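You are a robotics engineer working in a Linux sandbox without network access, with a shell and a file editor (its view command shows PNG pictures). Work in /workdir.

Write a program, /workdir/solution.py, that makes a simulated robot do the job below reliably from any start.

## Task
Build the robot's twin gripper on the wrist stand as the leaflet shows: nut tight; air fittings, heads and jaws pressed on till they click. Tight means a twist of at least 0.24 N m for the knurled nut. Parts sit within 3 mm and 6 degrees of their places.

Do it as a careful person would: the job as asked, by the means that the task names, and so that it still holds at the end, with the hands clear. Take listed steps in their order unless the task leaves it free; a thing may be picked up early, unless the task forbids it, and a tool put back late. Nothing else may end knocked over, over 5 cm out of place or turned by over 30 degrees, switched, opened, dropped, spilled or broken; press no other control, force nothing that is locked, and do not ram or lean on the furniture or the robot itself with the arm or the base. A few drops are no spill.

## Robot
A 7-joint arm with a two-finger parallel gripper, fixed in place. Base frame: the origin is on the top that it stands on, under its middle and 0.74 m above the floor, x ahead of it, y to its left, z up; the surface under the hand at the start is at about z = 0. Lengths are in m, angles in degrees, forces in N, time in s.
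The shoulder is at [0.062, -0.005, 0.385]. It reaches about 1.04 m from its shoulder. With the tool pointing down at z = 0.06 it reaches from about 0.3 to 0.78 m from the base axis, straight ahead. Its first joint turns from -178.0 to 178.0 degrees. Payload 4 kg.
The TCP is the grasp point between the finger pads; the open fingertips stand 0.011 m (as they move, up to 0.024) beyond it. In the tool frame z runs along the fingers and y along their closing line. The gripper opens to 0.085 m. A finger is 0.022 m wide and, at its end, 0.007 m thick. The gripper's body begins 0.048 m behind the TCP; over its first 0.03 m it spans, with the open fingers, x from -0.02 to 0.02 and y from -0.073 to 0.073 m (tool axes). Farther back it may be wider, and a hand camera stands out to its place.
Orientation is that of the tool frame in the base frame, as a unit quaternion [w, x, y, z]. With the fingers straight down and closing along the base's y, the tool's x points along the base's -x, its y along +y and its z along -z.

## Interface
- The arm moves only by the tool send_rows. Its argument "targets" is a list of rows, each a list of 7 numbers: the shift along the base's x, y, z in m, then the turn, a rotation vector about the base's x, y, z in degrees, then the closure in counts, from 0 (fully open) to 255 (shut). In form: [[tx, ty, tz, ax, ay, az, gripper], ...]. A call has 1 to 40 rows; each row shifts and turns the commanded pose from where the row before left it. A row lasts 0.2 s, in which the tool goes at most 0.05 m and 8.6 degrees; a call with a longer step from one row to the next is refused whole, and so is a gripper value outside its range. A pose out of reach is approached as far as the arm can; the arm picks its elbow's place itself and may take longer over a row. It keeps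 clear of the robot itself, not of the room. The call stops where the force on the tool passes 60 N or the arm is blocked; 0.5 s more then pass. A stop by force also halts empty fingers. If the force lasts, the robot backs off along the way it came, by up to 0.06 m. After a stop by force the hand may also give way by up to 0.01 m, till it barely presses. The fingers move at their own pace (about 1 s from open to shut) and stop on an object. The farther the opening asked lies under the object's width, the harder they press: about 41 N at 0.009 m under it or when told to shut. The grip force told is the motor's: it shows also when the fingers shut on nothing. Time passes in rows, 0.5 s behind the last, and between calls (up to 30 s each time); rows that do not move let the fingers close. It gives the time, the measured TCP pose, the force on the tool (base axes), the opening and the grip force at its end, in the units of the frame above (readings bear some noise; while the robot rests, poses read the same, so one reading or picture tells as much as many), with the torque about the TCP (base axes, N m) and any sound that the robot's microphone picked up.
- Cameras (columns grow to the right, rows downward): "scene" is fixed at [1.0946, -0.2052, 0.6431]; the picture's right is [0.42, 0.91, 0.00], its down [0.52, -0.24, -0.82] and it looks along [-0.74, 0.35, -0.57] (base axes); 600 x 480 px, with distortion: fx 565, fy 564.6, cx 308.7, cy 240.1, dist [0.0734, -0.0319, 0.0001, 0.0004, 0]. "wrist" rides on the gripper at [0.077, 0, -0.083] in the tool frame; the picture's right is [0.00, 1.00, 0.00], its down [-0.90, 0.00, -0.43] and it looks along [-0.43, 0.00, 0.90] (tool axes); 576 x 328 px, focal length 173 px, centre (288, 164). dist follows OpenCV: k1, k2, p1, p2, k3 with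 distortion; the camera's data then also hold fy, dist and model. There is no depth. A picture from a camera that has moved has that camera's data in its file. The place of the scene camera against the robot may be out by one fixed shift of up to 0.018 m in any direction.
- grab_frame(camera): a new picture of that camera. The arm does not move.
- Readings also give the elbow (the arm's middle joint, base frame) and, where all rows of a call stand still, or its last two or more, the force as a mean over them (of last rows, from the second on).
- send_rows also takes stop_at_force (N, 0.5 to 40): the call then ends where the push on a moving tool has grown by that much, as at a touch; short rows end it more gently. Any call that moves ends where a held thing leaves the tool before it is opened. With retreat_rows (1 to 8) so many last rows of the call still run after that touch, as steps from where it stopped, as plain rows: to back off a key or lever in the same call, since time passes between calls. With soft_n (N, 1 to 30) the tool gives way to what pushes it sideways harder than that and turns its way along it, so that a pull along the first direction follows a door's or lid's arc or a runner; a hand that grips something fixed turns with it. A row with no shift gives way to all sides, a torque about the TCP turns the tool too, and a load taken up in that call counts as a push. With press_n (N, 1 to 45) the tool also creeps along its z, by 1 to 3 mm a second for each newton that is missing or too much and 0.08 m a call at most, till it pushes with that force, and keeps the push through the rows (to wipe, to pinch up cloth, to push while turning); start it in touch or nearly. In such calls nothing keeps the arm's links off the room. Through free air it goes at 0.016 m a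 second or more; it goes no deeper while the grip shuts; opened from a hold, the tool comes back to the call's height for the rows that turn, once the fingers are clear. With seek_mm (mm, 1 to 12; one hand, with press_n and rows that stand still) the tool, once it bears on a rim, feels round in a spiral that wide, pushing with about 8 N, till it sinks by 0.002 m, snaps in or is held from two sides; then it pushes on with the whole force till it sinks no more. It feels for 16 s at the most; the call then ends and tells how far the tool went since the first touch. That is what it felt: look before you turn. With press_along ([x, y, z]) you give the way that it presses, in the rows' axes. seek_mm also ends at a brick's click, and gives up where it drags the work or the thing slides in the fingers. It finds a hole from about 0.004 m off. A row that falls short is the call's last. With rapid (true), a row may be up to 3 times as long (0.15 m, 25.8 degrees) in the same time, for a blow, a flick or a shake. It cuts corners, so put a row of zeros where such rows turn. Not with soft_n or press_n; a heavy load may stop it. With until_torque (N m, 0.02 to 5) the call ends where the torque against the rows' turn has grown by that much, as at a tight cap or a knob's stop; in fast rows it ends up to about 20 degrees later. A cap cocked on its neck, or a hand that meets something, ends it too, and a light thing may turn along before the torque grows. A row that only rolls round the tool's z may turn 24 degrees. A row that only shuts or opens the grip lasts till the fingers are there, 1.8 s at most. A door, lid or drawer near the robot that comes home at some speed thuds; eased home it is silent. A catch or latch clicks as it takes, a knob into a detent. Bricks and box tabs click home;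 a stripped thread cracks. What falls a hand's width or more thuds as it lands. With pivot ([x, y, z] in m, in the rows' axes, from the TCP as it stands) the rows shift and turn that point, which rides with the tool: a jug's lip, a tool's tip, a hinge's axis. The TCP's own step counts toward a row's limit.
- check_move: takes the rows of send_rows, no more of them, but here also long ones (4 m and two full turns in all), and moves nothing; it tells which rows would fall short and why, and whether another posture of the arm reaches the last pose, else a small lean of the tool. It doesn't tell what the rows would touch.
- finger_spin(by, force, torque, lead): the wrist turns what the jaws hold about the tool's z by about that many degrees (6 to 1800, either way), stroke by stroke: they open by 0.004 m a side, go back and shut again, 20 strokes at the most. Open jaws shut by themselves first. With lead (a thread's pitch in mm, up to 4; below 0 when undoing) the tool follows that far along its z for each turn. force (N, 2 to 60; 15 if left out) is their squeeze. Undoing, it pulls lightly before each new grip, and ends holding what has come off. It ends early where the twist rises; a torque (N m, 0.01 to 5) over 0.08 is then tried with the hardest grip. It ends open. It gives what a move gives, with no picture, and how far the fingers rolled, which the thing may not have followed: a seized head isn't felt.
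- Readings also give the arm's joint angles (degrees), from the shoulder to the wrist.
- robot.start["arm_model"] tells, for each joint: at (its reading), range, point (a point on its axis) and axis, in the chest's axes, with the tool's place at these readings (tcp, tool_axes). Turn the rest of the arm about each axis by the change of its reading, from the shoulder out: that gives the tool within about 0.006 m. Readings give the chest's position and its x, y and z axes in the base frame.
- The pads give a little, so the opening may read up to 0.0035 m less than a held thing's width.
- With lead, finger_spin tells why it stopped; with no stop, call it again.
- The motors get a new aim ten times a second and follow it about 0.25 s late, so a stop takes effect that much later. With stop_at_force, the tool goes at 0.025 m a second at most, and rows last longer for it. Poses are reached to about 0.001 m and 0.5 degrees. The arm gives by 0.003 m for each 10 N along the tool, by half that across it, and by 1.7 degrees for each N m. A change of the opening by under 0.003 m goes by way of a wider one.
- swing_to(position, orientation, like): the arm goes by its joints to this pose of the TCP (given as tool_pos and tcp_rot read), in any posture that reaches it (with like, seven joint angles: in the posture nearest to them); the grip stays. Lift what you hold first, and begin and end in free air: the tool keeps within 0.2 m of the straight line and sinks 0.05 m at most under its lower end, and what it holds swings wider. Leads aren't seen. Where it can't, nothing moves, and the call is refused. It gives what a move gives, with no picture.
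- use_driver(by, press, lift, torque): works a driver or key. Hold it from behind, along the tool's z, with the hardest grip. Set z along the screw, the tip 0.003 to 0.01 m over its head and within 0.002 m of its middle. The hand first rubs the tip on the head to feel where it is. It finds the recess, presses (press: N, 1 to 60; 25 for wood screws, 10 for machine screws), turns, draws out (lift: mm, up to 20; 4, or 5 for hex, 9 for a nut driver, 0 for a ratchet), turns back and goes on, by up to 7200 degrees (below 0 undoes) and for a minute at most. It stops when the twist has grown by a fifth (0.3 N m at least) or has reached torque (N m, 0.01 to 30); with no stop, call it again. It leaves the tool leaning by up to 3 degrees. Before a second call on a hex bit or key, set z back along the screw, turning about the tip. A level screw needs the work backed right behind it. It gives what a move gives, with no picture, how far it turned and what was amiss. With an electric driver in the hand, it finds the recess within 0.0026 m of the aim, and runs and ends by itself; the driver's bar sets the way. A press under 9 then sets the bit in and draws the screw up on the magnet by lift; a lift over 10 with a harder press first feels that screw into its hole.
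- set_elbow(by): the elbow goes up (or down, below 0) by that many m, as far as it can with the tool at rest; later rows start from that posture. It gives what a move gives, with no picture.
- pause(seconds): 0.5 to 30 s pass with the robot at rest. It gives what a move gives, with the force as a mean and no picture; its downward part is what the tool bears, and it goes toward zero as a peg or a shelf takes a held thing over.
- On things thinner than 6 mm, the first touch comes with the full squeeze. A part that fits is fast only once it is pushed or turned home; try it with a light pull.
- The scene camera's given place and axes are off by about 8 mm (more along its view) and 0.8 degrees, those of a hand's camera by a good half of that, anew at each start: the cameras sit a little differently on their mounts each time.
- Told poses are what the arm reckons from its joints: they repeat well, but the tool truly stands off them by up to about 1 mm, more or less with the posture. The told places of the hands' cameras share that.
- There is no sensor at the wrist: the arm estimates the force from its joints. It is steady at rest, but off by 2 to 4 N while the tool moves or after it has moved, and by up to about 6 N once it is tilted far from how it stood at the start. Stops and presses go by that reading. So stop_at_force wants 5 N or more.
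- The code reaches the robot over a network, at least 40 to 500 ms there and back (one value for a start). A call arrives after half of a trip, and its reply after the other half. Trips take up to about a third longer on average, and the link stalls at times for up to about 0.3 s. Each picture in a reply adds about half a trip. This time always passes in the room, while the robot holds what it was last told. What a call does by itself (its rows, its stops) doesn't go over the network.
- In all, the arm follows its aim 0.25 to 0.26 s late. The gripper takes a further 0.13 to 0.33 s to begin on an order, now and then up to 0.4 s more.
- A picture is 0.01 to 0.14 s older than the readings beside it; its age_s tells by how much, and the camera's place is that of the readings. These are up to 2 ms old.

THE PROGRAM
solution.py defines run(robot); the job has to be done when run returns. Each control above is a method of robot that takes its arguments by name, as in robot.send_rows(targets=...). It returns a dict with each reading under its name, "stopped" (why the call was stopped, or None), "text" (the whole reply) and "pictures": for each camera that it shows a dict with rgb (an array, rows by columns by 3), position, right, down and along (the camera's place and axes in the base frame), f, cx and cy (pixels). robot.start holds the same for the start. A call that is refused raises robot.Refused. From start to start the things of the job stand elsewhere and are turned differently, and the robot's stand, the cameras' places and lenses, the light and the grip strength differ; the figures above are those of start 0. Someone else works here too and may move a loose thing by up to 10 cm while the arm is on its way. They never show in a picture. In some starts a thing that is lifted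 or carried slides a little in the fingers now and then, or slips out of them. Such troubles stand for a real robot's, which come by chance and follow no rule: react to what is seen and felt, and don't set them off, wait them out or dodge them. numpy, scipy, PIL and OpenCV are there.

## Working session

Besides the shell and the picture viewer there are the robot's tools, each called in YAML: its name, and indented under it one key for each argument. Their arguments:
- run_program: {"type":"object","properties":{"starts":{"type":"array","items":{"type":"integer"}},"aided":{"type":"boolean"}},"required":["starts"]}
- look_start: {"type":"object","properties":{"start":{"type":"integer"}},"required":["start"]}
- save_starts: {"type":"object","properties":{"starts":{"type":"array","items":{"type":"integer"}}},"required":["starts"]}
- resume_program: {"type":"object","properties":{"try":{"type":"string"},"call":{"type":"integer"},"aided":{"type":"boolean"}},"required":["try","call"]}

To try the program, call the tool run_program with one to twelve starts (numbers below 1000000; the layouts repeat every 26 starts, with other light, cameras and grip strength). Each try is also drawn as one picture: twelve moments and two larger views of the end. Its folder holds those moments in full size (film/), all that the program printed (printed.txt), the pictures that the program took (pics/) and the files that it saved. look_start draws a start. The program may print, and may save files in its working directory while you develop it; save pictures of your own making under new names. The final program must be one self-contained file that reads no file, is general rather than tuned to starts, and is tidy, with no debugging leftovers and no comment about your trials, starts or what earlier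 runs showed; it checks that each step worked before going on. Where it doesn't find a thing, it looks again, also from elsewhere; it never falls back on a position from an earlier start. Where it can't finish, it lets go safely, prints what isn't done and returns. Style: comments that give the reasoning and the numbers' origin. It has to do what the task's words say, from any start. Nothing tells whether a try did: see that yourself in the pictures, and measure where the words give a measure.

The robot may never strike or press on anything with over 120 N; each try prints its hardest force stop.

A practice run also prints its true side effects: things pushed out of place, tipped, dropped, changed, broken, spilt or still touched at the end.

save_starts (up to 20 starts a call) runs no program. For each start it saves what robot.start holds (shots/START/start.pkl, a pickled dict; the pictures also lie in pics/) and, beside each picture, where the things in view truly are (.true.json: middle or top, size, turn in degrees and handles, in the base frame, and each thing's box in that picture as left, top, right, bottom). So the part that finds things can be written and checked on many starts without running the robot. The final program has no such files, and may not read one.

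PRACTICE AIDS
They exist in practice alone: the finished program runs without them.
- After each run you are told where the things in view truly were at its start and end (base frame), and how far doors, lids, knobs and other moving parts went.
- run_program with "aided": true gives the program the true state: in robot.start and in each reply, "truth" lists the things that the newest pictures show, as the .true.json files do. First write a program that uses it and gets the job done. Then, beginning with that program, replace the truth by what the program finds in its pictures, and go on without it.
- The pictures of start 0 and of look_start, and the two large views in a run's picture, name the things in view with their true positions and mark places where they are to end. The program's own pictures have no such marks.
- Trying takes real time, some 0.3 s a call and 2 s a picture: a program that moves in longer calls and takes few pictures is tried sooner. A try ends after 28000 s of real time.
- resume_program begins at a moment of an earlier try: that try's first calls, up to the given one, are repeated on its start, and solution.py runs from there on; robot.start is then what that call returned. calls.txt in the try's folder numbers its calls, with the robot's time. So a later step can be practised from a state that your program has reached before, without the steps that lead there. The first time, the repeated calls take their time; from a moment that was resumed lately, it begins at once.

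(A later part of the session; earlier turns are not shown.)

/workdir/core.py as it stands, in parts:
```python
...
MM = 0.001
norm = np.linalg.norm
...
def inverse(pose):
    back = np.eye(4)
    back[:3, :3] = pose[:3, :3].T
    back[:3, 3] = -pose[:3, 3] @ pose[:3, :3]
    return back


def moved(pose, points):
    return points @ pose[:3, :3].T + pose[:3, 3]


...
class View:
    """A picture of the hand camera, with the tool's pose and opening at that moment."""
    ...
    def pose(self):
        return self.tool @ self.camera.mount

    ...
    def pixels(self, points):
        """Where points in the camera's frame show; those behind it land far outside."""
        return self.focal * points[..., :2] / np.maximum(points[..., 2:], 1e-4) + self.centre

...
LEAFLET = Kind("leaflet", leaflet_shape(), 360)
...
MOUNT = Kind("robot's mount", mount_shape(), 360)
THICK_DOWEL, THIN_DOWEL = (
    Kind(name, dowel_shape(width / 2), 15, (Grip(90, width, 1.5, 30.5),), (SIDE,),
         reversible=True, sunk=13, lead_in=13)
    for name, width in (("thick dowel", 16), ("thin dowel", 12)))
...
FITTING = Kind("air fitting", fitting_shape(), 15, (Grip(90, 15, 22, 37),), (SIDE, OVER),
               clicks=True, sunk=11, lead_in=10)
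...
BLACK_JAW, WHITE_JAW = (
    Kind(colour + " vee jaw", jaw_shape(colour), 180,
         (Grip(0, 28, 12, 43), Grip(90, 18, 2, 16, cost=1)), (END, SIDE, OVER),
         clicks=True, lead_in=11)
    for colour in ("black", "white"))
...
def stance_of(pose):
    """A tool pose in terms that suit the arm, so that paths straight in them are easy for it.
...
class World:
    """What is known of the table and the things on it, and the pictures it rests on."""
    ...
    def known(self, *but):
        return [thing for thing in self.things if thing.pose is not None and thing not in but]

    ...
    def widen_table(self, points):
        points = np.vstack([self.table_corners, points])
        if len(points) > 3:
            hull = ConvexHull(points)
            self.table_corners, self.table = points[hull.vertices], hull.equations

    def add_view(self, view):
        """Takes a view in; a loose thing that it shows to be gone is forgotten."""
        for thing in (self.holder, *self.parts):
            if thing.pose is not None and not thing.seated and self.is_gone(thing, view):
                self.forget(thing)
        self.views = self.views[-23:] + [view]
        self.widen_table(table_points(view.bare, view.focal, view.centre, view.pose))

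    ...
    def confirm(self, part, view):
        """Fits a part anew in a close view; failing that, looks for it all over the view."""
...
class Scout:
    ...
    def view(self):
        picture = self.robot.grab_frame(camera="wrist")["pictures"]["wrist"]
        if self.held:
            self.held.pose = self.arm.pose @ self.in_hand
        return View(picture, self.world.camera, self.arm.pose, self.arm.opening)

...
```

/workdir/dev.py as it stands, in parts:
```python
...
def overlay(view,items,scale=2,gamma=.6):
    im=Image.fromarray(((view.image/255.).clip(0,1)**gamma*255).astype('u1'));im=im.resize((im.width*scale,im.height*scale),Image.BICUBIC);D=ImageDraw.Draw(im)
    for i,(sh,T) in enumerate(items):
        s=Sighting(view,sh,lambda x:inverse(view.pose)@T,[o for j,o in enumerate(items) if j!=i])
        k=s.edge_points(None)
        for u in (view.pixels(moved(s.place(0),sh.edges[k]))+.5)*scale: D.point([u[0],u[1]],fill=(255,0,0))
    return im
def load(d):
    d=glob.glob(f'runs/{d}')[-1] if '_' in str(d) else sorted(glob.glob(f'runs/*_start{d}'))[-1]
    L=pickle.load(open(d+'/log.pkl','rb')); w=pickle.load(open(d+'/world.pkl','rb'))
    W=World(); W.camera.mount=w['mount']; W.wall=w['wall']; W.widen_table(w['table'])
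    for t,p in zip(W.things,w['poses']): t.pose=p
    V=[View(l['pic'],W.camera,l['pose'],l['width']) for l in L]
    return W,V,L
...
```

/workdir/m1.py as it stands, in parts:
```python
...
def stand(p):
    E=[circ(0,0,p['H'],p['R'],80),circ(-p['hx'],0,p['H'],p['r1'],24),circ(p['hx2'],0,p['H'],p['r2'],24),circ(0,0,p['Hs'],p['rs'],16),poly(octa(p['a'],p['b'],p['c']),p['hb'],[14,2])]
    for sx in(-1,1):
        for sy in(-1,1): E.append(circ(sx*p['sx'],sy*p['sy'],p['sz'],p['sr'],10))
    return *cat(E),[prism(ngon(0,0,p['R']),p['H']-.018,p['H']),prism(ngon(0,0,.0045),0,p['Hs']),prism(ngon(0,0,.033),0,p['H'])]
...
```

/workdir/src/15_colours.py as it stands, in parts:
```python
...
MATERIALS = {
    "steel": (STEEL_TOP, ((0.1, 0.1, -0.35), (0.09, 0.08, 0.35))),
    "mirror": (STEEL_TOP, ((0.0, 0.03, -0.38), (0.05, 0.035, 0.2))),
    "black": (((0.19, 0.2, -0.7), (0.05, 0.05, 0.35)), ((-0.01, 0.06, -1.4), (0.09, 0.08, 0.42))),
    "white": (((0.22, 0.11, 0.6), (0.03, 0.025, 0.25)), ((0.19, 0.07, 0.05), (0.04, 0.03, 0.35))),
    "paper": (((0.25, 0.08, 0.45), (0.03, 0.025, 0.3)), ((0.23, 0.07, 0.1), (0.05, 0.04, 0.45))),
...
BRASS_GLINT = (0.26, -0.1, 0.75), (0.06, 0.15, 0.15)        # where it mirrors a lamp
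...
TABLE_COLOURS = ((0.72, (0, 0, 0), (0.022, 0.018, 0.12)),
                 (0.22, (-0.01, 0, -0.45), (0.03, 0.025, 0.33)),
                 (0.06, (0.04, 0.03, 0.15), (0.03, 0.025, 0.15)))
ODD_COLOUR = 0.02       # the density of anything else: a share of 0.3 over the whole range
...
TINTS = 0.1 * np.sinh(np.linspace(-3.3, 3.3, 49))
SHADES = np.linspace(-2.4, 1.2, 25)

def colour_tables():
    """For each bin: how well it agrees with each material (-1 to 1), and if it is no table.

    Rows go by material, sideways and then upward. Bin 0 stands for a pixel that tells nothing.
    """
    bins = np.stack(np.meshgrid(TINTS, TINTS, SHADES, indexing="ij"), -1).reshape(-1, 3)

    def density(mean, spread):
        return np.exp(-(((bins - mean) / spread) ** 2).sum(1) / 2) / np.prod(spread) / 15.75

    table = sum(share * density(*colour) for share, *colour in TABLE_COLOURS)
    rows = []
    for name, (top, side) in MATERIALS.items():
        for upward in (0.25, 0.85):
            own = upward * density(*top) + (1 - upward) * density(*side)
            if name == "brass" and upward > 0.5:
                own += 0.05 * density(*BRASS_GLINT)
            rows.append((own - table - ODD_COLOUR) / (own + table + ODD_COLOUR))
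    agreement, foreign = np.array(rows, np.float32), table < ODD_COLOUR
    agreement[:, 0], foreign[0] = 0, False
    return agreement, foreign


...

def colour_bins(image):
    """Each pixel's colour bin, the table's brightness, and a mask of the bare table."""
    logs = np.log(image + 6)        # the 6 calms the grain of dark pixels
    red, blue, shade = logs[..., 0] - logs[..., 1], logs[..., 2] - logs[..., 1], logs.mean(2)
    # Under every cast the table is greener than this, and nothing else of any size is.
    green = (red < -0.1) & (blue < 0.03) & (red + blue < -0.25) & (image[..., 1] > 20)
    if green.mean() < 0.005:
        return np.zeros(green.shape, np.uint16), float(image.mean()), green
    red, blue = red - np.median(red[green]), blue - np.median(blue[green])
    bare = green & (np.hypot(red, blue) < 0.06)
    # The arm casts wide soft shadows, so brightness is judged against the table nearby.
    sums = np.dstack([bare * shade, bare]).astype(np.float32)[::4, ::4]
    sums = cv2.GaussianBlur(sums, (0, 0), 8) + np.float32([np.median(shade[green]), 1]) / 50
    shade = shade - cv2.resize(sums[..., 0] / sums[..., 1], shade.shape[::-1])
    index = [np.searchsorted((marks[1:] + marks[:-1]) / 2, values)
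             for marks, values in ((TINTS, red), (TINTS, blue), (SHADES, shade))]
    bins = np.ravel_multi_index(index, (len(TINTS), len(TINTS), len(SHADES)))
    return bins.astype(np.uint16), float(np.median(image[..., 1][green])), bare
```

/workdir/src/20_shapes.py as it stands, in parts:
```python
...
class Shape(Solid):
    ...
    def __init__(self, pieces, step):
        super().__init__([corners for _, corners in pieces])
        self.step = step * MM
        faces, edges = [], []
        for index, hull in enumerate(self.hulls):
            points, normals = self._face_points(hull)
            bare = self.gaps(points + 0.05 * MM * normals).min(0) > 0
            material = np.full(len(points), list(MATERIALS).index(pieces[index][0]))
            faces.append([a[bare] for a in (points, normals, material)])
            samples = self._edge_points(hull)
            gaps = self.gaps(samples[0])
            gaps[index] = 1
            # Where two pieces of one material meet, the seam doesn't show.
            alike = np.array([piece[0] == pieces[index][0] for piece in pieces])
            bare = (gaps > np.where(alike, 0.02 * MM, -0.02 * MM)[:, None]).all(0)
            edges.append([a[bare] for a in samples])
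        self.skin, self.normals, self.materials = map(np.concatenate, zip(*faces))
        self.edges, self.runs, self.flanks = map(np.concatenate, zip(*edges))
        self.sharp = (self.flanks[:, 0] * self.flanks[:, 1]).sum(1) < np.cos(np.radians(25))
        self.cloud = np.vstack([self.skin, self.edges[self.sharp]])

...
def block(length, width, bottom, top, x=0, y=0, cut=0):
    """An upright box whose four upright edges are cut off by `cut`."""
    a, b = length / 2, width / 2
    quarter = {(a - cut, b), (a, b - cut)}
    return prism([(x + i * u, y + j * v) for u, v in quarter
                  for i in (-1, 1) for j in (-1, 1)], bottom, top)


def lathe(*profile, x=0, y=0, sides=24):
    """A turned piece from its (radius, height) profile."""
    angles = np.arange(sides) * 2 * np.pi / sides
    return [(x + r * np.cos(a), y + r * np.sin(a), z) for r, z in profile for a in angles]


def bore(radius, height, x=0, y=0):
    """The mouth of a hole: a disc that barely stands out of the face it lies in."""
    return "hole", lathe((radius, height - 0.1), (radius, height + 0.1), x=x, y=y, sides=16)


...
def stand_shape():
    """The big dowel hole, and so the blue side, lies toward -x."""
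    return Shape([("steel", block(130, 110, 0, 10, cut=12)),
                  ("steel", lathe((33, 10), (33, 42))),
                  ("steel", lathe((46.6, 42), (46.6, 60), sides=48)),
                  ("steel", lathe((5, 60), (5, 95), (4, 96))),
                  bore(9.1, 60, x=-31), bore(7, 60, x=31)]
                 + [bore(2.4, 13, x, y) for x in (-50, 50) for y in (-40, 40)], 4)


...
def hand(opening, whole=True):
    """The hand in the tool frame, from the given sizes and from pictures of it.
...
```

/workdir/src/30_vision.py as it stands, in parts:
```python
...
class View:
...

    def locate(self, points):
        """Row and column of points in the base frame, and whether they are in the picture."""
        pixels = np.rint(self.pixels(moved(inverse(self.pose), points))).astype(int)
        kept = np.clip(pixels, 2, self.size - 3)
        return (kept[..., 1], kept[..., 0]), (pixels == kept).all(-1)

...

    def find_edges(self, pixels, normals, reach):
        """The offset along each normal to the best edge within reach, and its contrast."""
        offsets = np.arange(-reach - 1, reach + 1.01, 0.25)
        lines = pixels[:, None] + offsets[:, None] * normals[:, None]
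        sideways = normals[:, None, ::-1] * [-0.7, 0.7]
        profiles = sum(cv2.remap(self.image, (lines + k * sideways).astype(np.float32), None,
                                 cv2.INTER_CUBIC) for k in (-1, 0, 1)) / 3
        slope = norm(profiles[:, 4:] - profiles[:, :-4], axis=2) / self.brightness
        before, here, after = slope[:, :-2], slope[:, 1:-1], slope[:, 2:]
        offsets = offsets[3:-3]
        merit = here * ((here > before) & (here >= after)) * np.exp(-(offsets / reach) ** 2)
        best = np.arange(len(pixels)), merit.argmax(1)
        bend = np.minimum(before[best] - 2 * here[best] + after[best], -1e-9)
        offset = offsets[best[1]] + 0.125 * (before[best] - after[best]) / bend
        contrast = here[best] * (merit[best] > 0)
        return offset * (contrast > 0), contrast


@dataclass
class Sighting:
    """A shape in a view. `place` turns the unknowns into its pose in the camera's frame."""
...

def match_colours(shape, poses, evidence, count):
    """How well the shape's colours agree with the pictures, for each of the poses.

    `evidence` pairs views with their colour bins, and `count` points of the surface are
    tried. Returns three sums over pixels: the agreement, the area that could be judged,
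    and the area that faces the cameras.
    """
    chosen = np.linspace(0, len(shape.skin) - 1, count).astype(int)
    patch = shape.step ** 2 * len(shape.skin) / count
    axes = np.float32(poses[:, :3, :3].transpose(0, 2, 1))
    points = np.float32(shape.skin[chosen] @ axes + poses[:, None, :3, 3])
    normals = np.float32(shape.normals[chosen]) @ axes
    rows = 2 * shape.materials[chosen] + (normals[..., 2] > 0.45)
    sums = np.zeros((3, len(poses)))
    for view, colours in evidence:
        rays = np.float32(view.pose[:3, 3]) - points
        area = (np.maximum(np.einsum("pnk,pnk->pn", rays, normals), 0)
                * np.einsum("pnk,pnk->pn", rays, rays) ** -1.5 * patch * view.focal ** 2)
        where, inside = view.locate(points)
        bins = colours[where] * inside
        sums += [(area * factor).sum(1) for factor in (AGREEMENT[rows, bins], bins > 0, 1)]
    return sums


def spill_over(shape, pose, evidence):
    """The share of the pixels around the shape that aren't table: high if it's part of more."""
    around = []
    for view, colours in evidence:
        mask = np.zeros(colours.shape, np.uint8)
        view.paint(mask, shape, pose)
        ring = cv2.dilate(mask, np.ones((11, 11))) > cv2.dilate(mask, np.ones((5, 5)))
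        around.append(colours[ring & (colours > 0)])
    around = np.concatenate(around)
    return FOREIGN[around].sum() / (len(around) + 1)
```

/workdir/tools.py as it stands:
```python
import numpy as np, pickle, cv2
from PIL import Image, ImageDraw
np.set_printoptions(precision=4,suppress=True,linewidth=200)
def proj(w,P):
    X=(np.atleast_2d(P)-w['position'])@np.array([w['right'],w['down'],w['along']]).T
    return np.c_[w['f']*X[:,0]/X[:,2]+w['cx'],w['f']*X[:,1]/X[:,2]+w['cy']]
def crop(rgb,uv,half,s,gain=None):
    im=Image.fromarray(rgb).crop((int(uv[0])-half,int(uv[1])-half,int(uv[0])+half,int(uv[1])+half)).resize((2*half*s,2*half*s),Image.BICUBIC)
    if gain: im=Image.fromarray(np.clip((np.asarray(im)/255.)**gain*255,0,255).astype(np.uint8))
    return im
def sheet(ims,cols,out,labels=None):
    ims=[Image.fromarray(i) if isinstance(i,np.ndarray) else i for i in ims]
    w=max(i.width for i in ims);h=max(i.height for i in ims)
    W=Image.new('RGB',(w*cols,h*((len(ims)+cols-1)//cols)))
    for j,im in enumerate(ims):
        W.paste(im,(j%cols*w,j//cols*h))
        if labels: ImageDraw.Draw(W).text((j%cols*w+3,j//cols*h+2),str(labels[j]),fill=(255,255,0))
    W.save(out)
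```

```bash
cd /workdir; head -40 runs/018_start144/printed.txt
```

```text
free aim 4.0 pose [ 0.6 -0.3  4.9] F [-1.9 -0.1  0.6] pop
free aim 8.0 pose [ 0.5 -0.6  8.4] F [-0.2 -0.3  0.6] 
free aim 14.0 pose [ 0.6 -0.1 14.4] F [-0.4  0.3  0.4] 
free aim 20.0 pose [ 0.4 -0.3 20.4] F [ 0.5 -0.1 -0.4] 
free aim 14.0 pose [ 0.6  0.  15. ] F [-0.4 -0.2  2.5] 
free aim 8.0 pose [ 0.3 -0.7  8.8] F [0.  0.1 1.8] 
down aim 4.0 pose [ 0.3 -0.5  4.6] F [-0.1  0.5  2.2] 
down aim 3.5 pose [ 0.4 -0.5  4.6] F [-0.8  0.6  1.8] 
down aim 3.0 pose [ 0.2 -0.6  3.4] F [-0.9  0.1  1.5] 
down aim 2.5 pose [ 0.2 -0.6  3.4] F [-0.7 -0.   1.1] 
down aim 2.0 pose [ 0.5 -0.5  2.1] F [-0.5  0.3  2.2] 
down aim 1.5 pose [ 0.5 -0.4  2.2] F [-0.7  0.7  1.9] 
down aim 1.0 pose [ 0.5 -0.4  2.2] F [-0.8  0.7  1.8] 
down aim 0.5 pose [ 0.3 -0.4  1.3] F [ 0.3 -0.3  1.4] 
down aim 0.0 pose [ 0.3 -0.4  1.3] F [ 0.5 -0.2  1.3] 
down aim -0.5 pose [ 0.4 -0.3  1.1] F [ 0.  -0.1  3.7] 
down aim -1.0 pose [ 0.4 -0.3  1. ] F [ 0.2 -0.3  3.6] 
down aim -1.5 pose [-0.2 -0.3 -0.1] F [-0.9  0.2  4.2] snap
up aim -1.5 pose [-0.2 -0.3 -0.1] F [-1.7  0.2  4.3] 
up aim -1.0 pose [-0.2 -0.3 -0.1] F [-1.9  1.   2.1] 
up aim -0.5 pose [-0.2 -0.3 -0.1] F [-2.3  1.   2.1] 
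up aim 0.0 pose [-0.2 -0.3 -0.1] F [-2.8  1.3 -0.1] 
up aim 0.5 pose [-0.1 -0.3 -0.1] F [-2.3  0.9 -1.2] 
up aim 1.0 pose [ 0.4 -0.5  2. ] F [-3.1  1.1  1.3] pop
down aim 4.0 pose [ 0.3 -0.5  5. ] F [-1.2  1.1  0.7] 
down aim 3.5 pose [ 0.1 -0.3  3.9] F [-0.4 -0.4  1.2] 
down aim 3.0 pose [ 0.1 -0.3  3.9] F [-0.3 -0.4  1.5] 
down aim 2.5 pose [ 0.1 -0.5  2.7] F [-0.6 -0.4  0.8] 
down aim 2.0 pose [ 0.1 -0.5  2.7] F [-0.8 -0.7  0.6] 
down aim 1.5 pose [ 0.1 -0.5  2.7] F [-0.5 -0.5  0.7] 
down aim 1.0 pose [ 0.1 -0.5  1.7] F [-0.5  0.8  2.9] 
down aim 0.5 pose [ 0.2 -0.5  1.7] F [-0.4  0.5  2.6] 
down aim 0.0 pose [ 0.  -0.4  1.1] F [-1.1  0.2  3. ] 
down aim -0.5 pose [ 0.  -0.5  1.1] F [-1.1  0.2  3.4] 
down aim -1.0 pose [ 0.  -0.4  1. ] F [-1.5 -0.1  4.8] 
down aim -1.5 pose [-0.2 -0.2 -0.1] F [-1.8 -0.5  5.1] snap
up aim -1.5 pose [-0.2 -0.2 -0.1] F [-2.1 -0.6  4.9] 
up aim -1.0 pose [-0.2 -0.2 -0.1] F [-3.   0.2  2.9] 
up aim -0.5 pose [-0.2 -0.2 -0.1] F [-3.7  0.2  2.7] 
up aim 0.0 pose [-0.2 -0.2 -0.1] F [-3.2  1.3  0.9] 
```

```bash
cd /workdir
cat >> dev.py <<'E'
def state(d,i):
    """world as it was at view i of a full run"""
    d=glob.glob(f'runs/{d}')[-1] if '_' in str(d) else sorted(glob.glob(f'runs/*_start{d}'))[-1]
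    L=pickle.load(open(d+'/log.pkl','rb')); w=pickle.load(open(d+'/world.pkl','rb'))
    W=World(); W.camera.mount=w['mount']; W.wall=w['wall']; W.widen_table(w['table'])
    for t,p in zip(W.things,L[i]['poses']): t.pose=p
    for p in W.parts: p.seated=p.pose is not None and norm((p.pose-W.stand.pose@p.seat)[:3,3])<.012
    return W,L
def vw(W,l): return View(l['pic'],W.camera,l['pose'],l['width'])
def show(W,l,scale=2): return overlay(vw(W,l),[(t.kind.shape,t.pose) for t in W.known() if t.kind is not MOUNT],scale)
E
export OMP_NUM_THREADS=1; cat > t6.py <<'E'
from dev import *
ims=[]
W,L=state('016_start145',14); ims.append(show(W,L[14]))
core.DEBUG=lambda *a: print(a[0].kind.name,np.round(a[2:],2))
p=[p for p in W.parts if p.kind is FITTING and p.pose[1,3]<.3][0]; v=vw(W,L[14]); W.add_view(v); W.confirm(p,v)
core.DEBUG=lambda *a: None
W,L=state('016_start146',-1); W,V,L=load('016_start146'); ims.append(show(W,L[-1])); print([(t.kind.name,t.pose.round(3)) for t in W.parts if t.kind is BLACK_JAW])
W,V,L=load('016_start147'); ims.append(show(W,L[-1])); print([(t.kind.name,t.pose.round(3)) for t in W.parts if t.kind is THIN_DOWEL]); print(len(L),[t for t in L[-1]['truth'] if 'thin' in t['name']])
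sheet(ims,1,'v/a.png')
W,V,L=load('016_start144')
for l in L[60::4]: print(l['call'],np.round(l['q']),stance_of(l['pose']).round(2))
E
python t6.py
```

```text
air fitting [55.62 57.89  0.78  0.16  0.  ]
air fitting [55.62 57.89  0.77  0.18  0.  ]
[('black vee jaw', array([[ 0.39 , -0.921,  0.   ,  0.567],
       [ 0.921,  0.39 ,  0.   ,  0.512],
       [ 0.   ,  0.   ,  1.   ,  0.   ],
       [ 0.   ,  0.   ,  0.   ,  1.   ]])), ('black vee jaw', array([[ 0.   , -0.494,  0.869,  0.467],
       [ 0.   ,  0.869,  0.494,  0.371],
       [-1.   ,  0.   ,  0.   ,  0.014],
       [ 0.   ,  0.   ,  0.   ,  1.   ]]))]
[('thin dowel', array([[ 0.   , -0.996,  0.084,  0.134],
       [ 0.   ,  0.084,  0.996, -0.488],
       [-1.   ,  0.   ,  0.   ,  0.006],
       [ 0.   ,  0.   ,  0.   ,  1.   ]]))]
54 [{'name': 'thin dowel', 'centre': [0.134, -0.473, 0.012], 'size': [0.012, 0.012, 0.032], 'yaw': 175.0, 'tilt': 119, 'foot_top_z': [-0.001, 0.025]}]
302 [ 65.  51.   4.  98. -12.  31. -72.] [ 62.77   0.49   0.07   3.4   -0.14 -82.58]
318 [ 35.  46.  10.  85.  -9.  49. -82.] [ 29.86   0.54   0.16   0.26   0.02 -89.76]
330 [ 56.  62. -12.  51.  12.  68.  84.] [60.09  0.66  0.16 -0.11 -0.03 89.89]
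342 [ 13.  26.  -2. 132.   3.  22. 132.] [ 15.06   0.3    0.16  -0.04   0.16 134.92]
353 [32. 61.  5. 51. -4. 68. 92.] [30.05  0.66  0.16 -0.1  -0.06 90.2 ]
361 [ 71.  62. -12.  51.  11.  68. 130.] [ 75.1    0.66   0.16  -0.16   0.04 134.81]
369 [ 34.  61.  12.  51. -11.  69.  95.] [30.03  0.66  0.16 -0.02  0.26 89.97]
391 [  67.   35.   11.  111.  -11.   35. -124.] [  59.87    0.42    0.16    0.1    -0.13 -135.08]
400 [  4.  27. -14. 132.  17.  22. -18.] [15.04  0.3   0.16 -0.11  0.01  0.02]
410 [ 78.  27. -16. 132.  20.  23. -20.] [90.17  0.3   0.16 -0.24  0.08 -0.09]
421 [27. 62. -7. 50.  7. 69. 42.] [29.89  0.66  0.16  0.2   0.26 45.15]
451 [  49.   32.   46.  134.  134.  -32. -176.] [ 15.22   0.3    0.16  -0.2    0.12 -45.02]
468 [ 76.  27.  21. 133. 156. -23. -65.] [60.2   0.3   0.16 -0.19 -0.17 89.65]
492 [  38.   62.   22.   51.  159.  -70. -125.] [29.92  0.66  0.16  0.08  0.24 45.12]
509 [-81.  41.  13. 124. 169. -42. -33.] [-89.89   0.36   0.12  -0.05  25.09 134.71]
537 [ -18.  104.  110.  126.  117. -117. -176.] [-63.2    0.36   0.12  -0.08  24.82 -84.82]
557 [ -22.  104.  110.  126.  118. -117. -176.] [-68.46   0.35   0.12  -0.06  24.29 -85.66]
```

View /workdir/v/a.png

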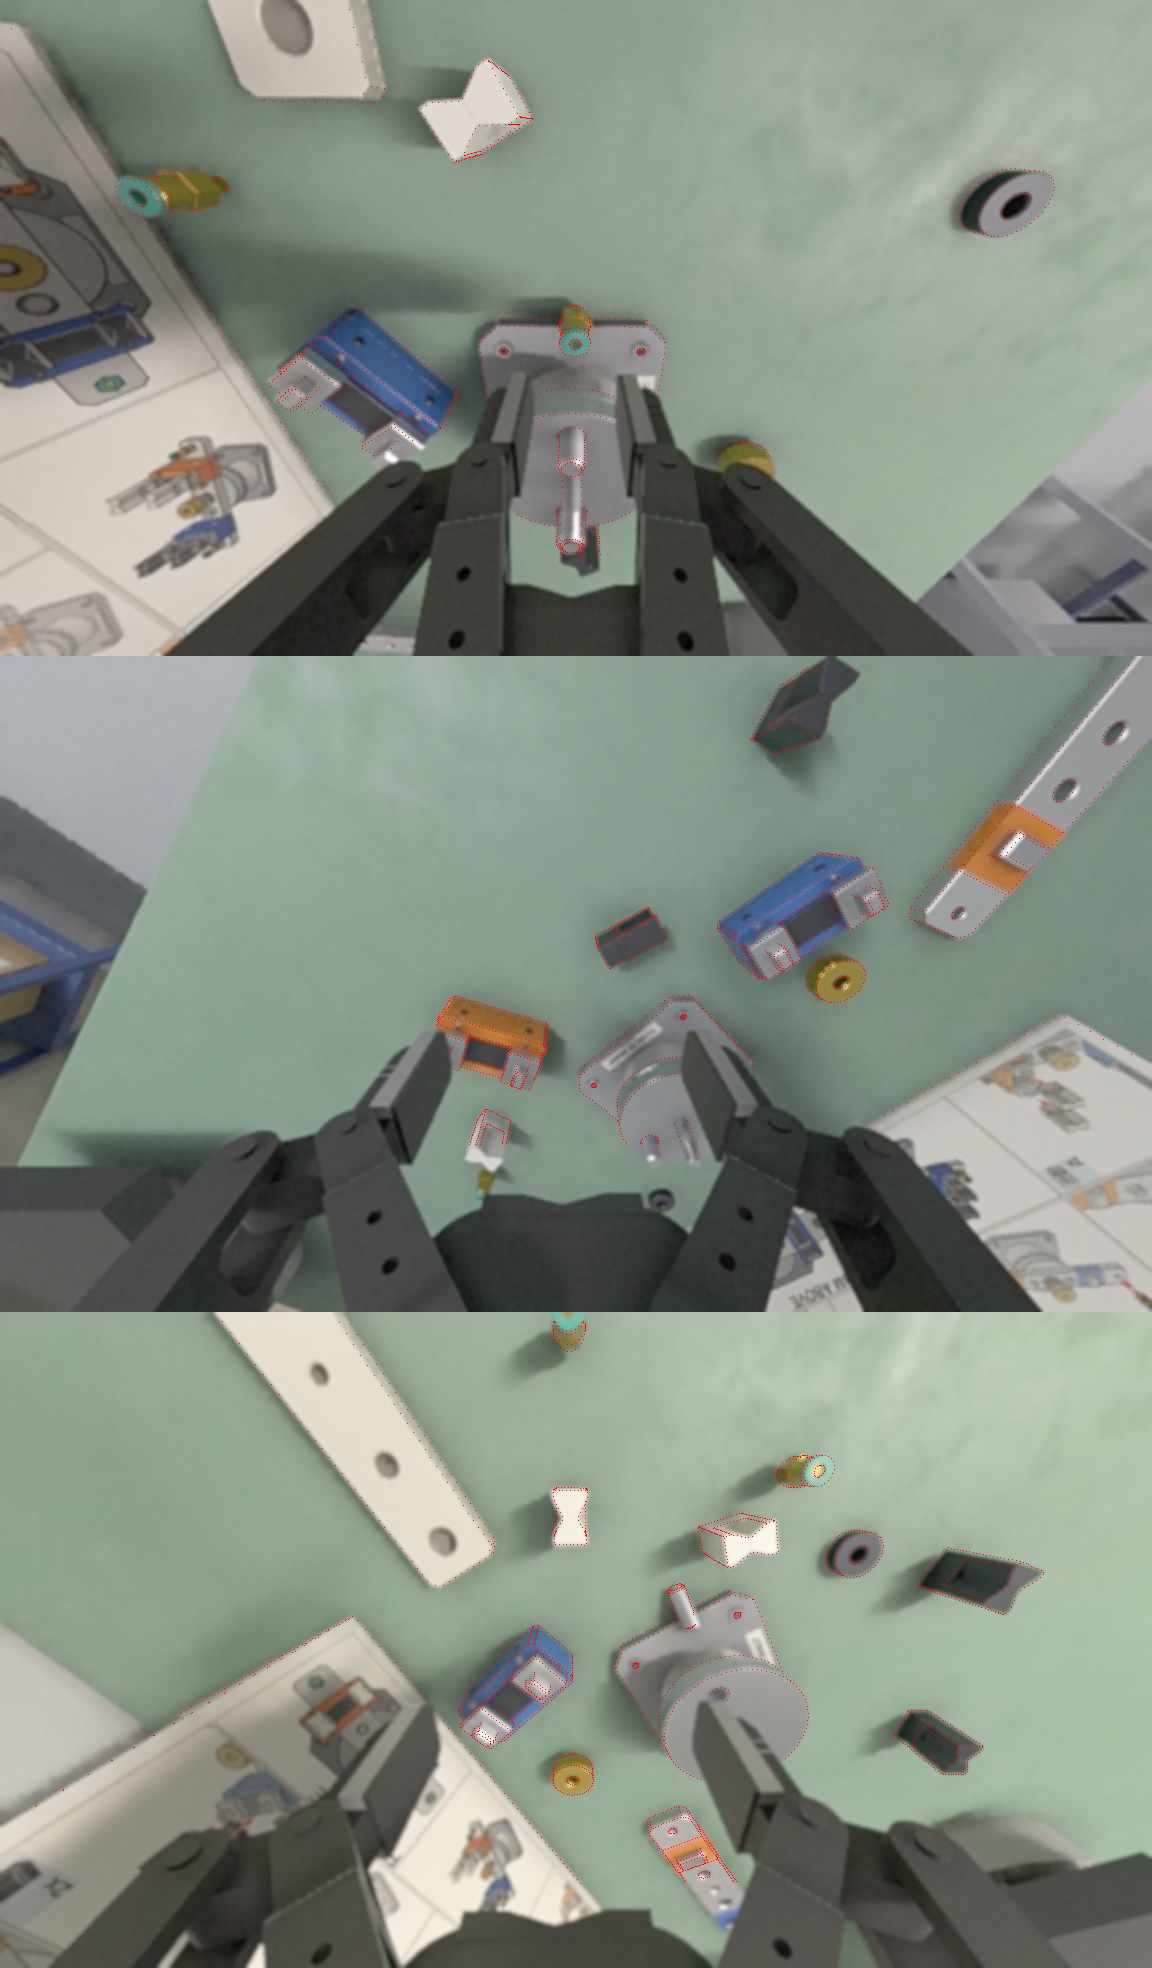

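```bash
cd /workdir
export OMP_NUM_THREADS=1; cat > t6.py <<'E'
from dev import *
ims=[]
W,L=state('016_start144',42)
for i in (42,16,28,55):
    l=L[i]; v=vw(W,l); k=W.things[l['held']].kind
    ims.append(overlay(v,[(k.shape,l['pose']@l['in_hand'])],3).crop((564,330,1164,830)))
# orthophoto of the stand's foot
W,V,L=load('016_start147')
g=np.stack(np.meshgrid(np.arange(-75,75,.25),np.arange(62,-63,-.25),[10]),-1)[:,:,0]*MM
for v in V[4:8]:
    u=v.pixels(moved(inverse(v.pose)@W.stand.pose,g)).astype('f4'); im=cv2.remap(v.image,u,None,cv2.INTER_CUBIC).clip(0,255).astype('u1')
    im[::40,::4]=255,0,0; im[::4,20::40]=255,0,0; ims.append(im)
sheet([Image.fromarray(i).resize((450,375)) if isinstance(i,np.ndarray) else i.resize((450,375)) for i in ims],4,'v/a.png')
E
python t6.py
```

```text
(no output)
```

View /workdir/v/a.png

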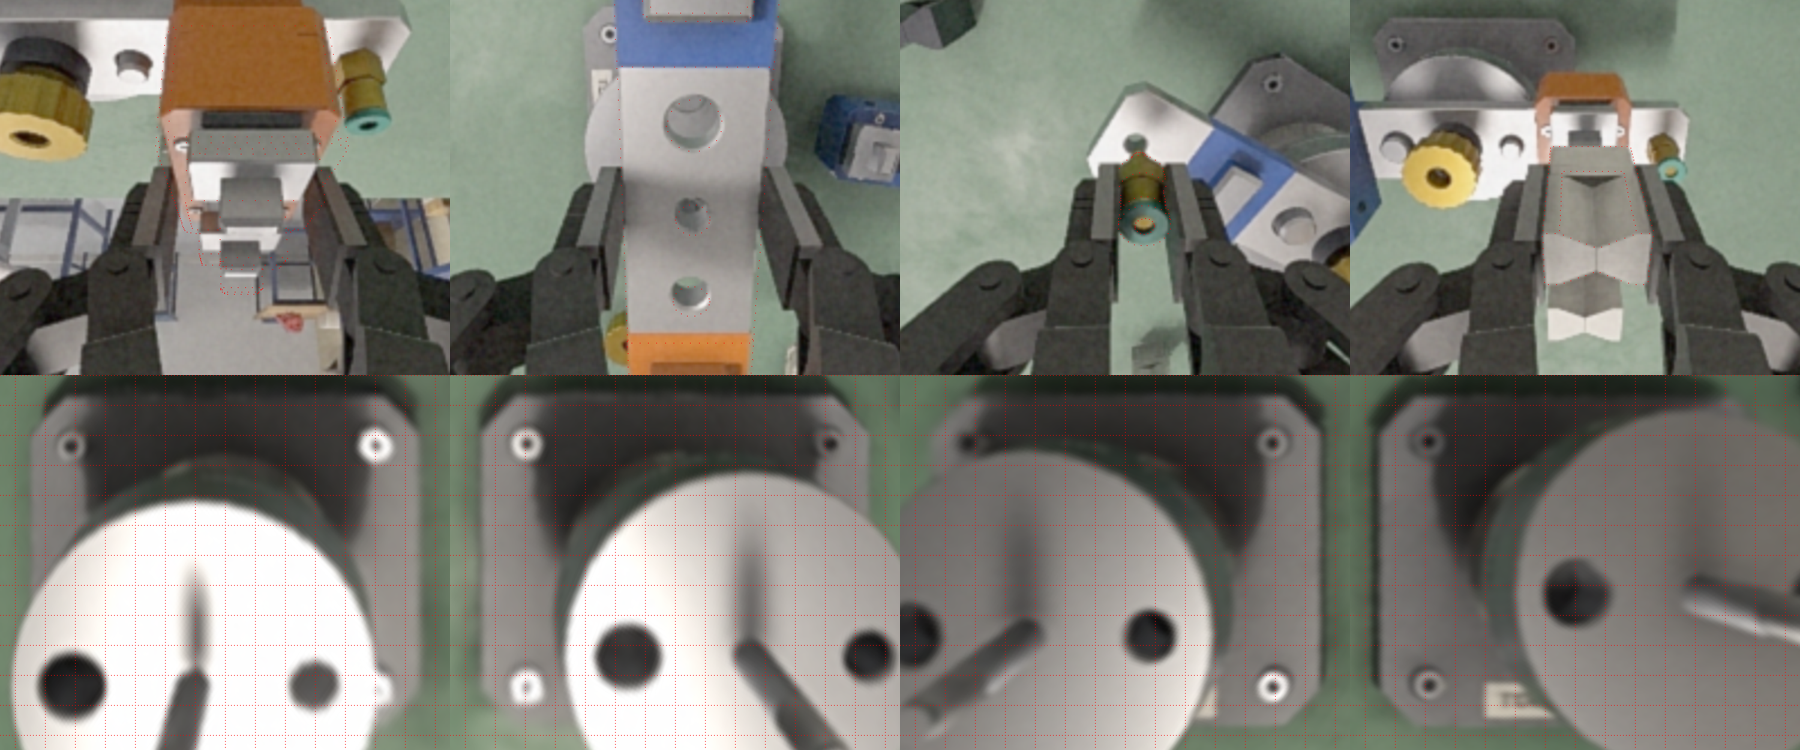

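```bash
cd /workdir; cp -r src v/src_ctx4_start; python - <<'E'
import re
def sub(fn,a,b,cnt=1):
    s=open(fn).read(); assert a in s,(fn,a); open(fn,'w').write(s.replace(a,b,cnt))
def between(fn,a,b,new):
    s=open(fn).read(); i=s.index(a); j=s.index(b,i) if b else len(s); open(fn,'w').write(s[:i]+new+s[j:])
open('/workdir/ed.py','w').write('''def sub(fn,a,b,cnt=1):
    fn='/workdir/src/'+fn; s=open(fn).read(); assert a in s,(fn,a); open(fn,'w').write(s.replace(a,b,cnt))
def between(fn,a,b,new):
    fn='/workdir/src/'+fn; s=open(fn).read(); i=s.index(a); j=s.index(b,i) if b else len(s); open(fn,'w').write(s[:i]+new+s[j:])
''')
E
python - <<'E'
from ed import *
between('15_colours.py','def colour_tables','def colour_bins','''def colour_densities():
    """How likely each bin (columns) is for each surface (rows), on a part and behind one.

    The rows go by material, sideways and then upward; the last one is the table's.
    """
    bins = np.stack(np.meshgrid(TINTS, TINTS, SHADES, indexing="ij"), -1).reshape(-1, 3)

    def density(mean, spread, shadow=0):
        return (np.exp(-(((bins - mean + (0, 0, shadow)) / spread) ** 2).sum(1) / 2)
                / np.prod(spread) / (2 * np.pi) ** 1.5)

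    def rows(shadow):
        return np.array([upward * density(*top, shadow) + (1 - upward) * density(*side, shadow)
                         + 0.05 * (name == "brass" and upward > 0.5) * density(*BRASS_GLINT)
                         for name, (top, side) in MATERIALS.items() for upward in (0.25, 0.85)])

    table = sum(share * density(*colour) for share, *colour in TABLE_COLOURS)
    lit = rows(0)
    return np.float32(lit), np.float32(np.vstack([0.7 * lit + 0.3 * rows(0.9), table]))


ON_PART, BEHIND_PART = colour_densities()
TABLE_ROW = len(ON_PART)


''')
sub('15_colours.py','''"""Each pixel's colour bin, the table's brightness, and a mask of the bare table."""''','''"""Each pixel's colour bin (0: unknown), the table's brightness, and a mask of bare table."""''')
sub('20_shapes.py','''        self.step = step * MM
        faces, edges = [], []''','''        self.step = step * MM
        self.made_of = [list(MATERIALS).index(material) for material, _ in pieces]
        faces, edges = [], []''')
sub('20_shapes.py','''np.full(len(points), list(MATERIALS).index(pieces[index][0]))''','''np.full(len(points), self.made_of[index])''')
sub('20_shapes.py','''np.array([piece[0] == pieces[index][0] for piece in pieces])''','''np.equal(self.made_of, self.made_of[index])''')
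sub('20_shapes.py','''                  bore(9.1, 60, x=-31), bore(7, 60, x=31)]
                 + [bore(2.4, 13, x, y) for x in (-50, 50) for y in (-40, 40)], 4)''','''                  ("paper", block(60, 12, 9.9, 10.1, y=-46)),
                  bore(9.1, 60, x=-31), bore(7, 60, x=31)]
                 + [piece for x in (-50, 50) for y in (-40, 40) for piece in (
                     ("steel", lathe((4.8, 10), (4.8, 13), x=x, y=y, sides=16)),
                     bore(2.4, 13, x, y))], 4)''')
between('30_vision.py','    def locate','    def find_edges','''    def cover(self, solid, pose):
        """The rows and columns that each piece of a solid covers."""
        to_camera = inverse(self.pose) @ pose
        for hull in solid.hulls:
            corners = moved(to_camera, hull.points)
            if corners[:, 2].min() < 0.01:
                # Cut off what is behind the camera, along lines between the corners.
                steps = np.linspace(0, 1, 12)[:, None, None, None]
                corners = (corners + steps * (corners[:, None] - corners)).reshape(-1, 3)
                corners = corners[corners[:, 2] > 0.01]
            pixels = np.rint(self.pixels(corners)).astype(np.int32)
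            low = np.maximum(pixels.min(0, initial=9999), 0)
            size = np.minimum(pixels.max(0, initial=-1) + 1, self.size) - low
            mask = np.zeros(np.maximum(size[::-1], 0), np.uint8)
            if mask.size:
                cv2.fillConvexPoly(mask, cv2.convexHull(np.int32(pixels - low)), 1)
            rows, columns = np.nonzero(mask)
            yield rows + low[1], columns + low[0]

    def paint(self, mask, solid, pose, value):
        for where in self.cover(solid, pose):
            mask[where] = value

    def render(self, labels, depth, shape, pose):
        """Draws a shape where it is nearest. A label is a piece's number * 32 + a colour row."""
        to_camera, number = inverse(self.pose) @ pose, labels.max() // 32
        for planes, material, (rows, columns) in zip(np.split(shape.planes, shape.first[1:]),
                                                     shape.made_of, self.cover(shape, pose)):
            number += 1
            turned = planes @ inverse(to_camera)
            front = turned[:, 3] > 0
            if len(rows) and front.any():
                rays = np.column_stack([columns, rows, rows]) - np.append(self.centre, 0)
                rays[:, 2] = self.focal
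                # A ray enters a convex piece where it has crossed the last face that fronts it.
                entries = turned[front, 3] / np.maximum(rays @ -turned[front, :3].T, 1e-6)
                upward = (planes[front, :3] @ pose[2, :3] > 0.45)[entries.argmax(1)]
                distance = entries.max(1) * self.focal
                nearest = distance < depth[rows, columns]
                where = rows[nearest], columns[nearest]
                labels[where] = number * 32 + 2 * material + upward[nearest]
                depth[where] = distance[nearest]

    @cached_property
    def busy(self):
        """Pixels near a change in brightness that is steeper than a shadow's (12% a pixel)."""
        slopes = np.gradient(np.log(self.image.mean(2) + 6))
        return cv2.dilate(np.uint8(np.hypot(*slopes) > 0.12), np.ones((3, 3))) > 0

''')
sub('30_vision.py','''@dataclass
class Sighting:''','''class Evidence:
    """A view, set against what it would show if there were nothing but the known things."""

    def __init__(self, view, table, things):
        self.view = view
        labels = np.zeros(view.colours.shape, np.uint16)
        self.depth = np.full(labels.shape, np.inf, np.float32)
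        view.paint(labels, table, np.eye(4), 32 + TABLE_ROW)
        # The leaflet shows all the parts' colours, so like the robot it tells nothing (label 0).
        for thing in things:
            if thing.kind in (LEAFLET, MOUNT):
                view.paint(labels, thing.kind.shape, thing.pose, 0)
            else:
                view.render(labels, self.depth, thing.kind.shape, thing.pose)
        view.paint(labels, hand(view.opening, whole=False), view.tool, 0)
        square = np.ones((5, 5))
        self.telling = ((cv2.erode(labels, square) == cv2.dilate(labels, square))
                        & (labels > 0) & (view.colours > 0))
        # Steel on steel has no colour of its own, but it breaks up a face that should be plain.
        self.rival = (BEHIND_PART[labels % 32, view.colours]
                      * ~(view.busy & (labels % 2 == 1)) + ODD_COLOUR)
        self.foreign = self.telling & (self.rival < 2 * ODD_COLOUR)

    def locate(self, points):
        """Row and column of points in the base frame, and whether these pixels tell of them."""
        points = moved(np.float32(inverse(self.view.pose)), points)
        pixels = np.rint(self.view.pixels(points)).astype(int)
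        kept = np.clip(pixels, 2, self.view.size - 3)
        where = kept[..., 1], kept[..., 0]
        return where, ((pixels == kept).all(-1) & self.telling[where]
                       & (points[..., 2] < self.depth[where] + 3 * MM))


@dataclass
class Sighting:''')
between('30_vision.py','def match_colours',None,'''def match_colours(shape, poses, evidence, count):
    """How well the shape's colours agree with the evidence, for each of the poses.

    `count` points of the surface are tried. Returns three sums over pixels: the agreement
    (-1 to 1 for each), the area that could be judged, and the area that faces the cameras.
    """
    chosen = np.linspace(0, len(shape.skin) - 1, count).astype(int)
    patch = shape.step ** 2 * len(shape.skin) / count
    axes = np.float32(poses[:, :3, :3].transpose(0, 2, 1))
    points = np.float32(shape.skin[chosen] @ axes + poses[:, None, :3, 3])
    normals = np.float32(shape.normals[chosen]) @ axes
    rows = 2 * shape.materials[chosen] + (normals[..., 2] > 0.45)
    sums = np.zeros((3, len(poses)))
    for one in evidence:
        rays = np.float32(one.view.pose[:3, 3]) - points
        area = (np.maximum(np.einsum("pnk,pnk->pn", rays, normals), 0)
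                * np.einsum("pnk,pnk->pn", rays, rays) ** -1.5 * patch * one.view.focal ** 2)
        where, seen = one.locate(points)
        own, rival = ON_PART[rows, one.view.colours[where]], one.rival[where]
        agreement = seen * (own - rival) / (own + rival)
        # In front of a thing of a like colour, a pixel can't be judged.
        judged = np.where(np.isinf(one.depth[where]), seen, np.abs(agreement))
        sums += [(area * factor).sum(1) for factor in (agreement, judged, 1)]
    return sums


def spill_over(shape, pose, evidence):
    """The share of the pixels around the shape that are foreign: high if it's part of more."""
    around = []
    for one in evidence:
        mask = np.zeros(one.telling.shape, np.uint8)
        one.view.paint(mask, shape, pose, 1)
        ring = cv2.dilate(mask, np.ones((11, 11))) > cv2.dilate(mask, np.ones((5, 5)))
        around.append(one.foreign[ring & one.telling])
    around = np.concatenate(around)
    return around.sum() / (len(around) + 1)


''')
E
```

```text
(no output)
```

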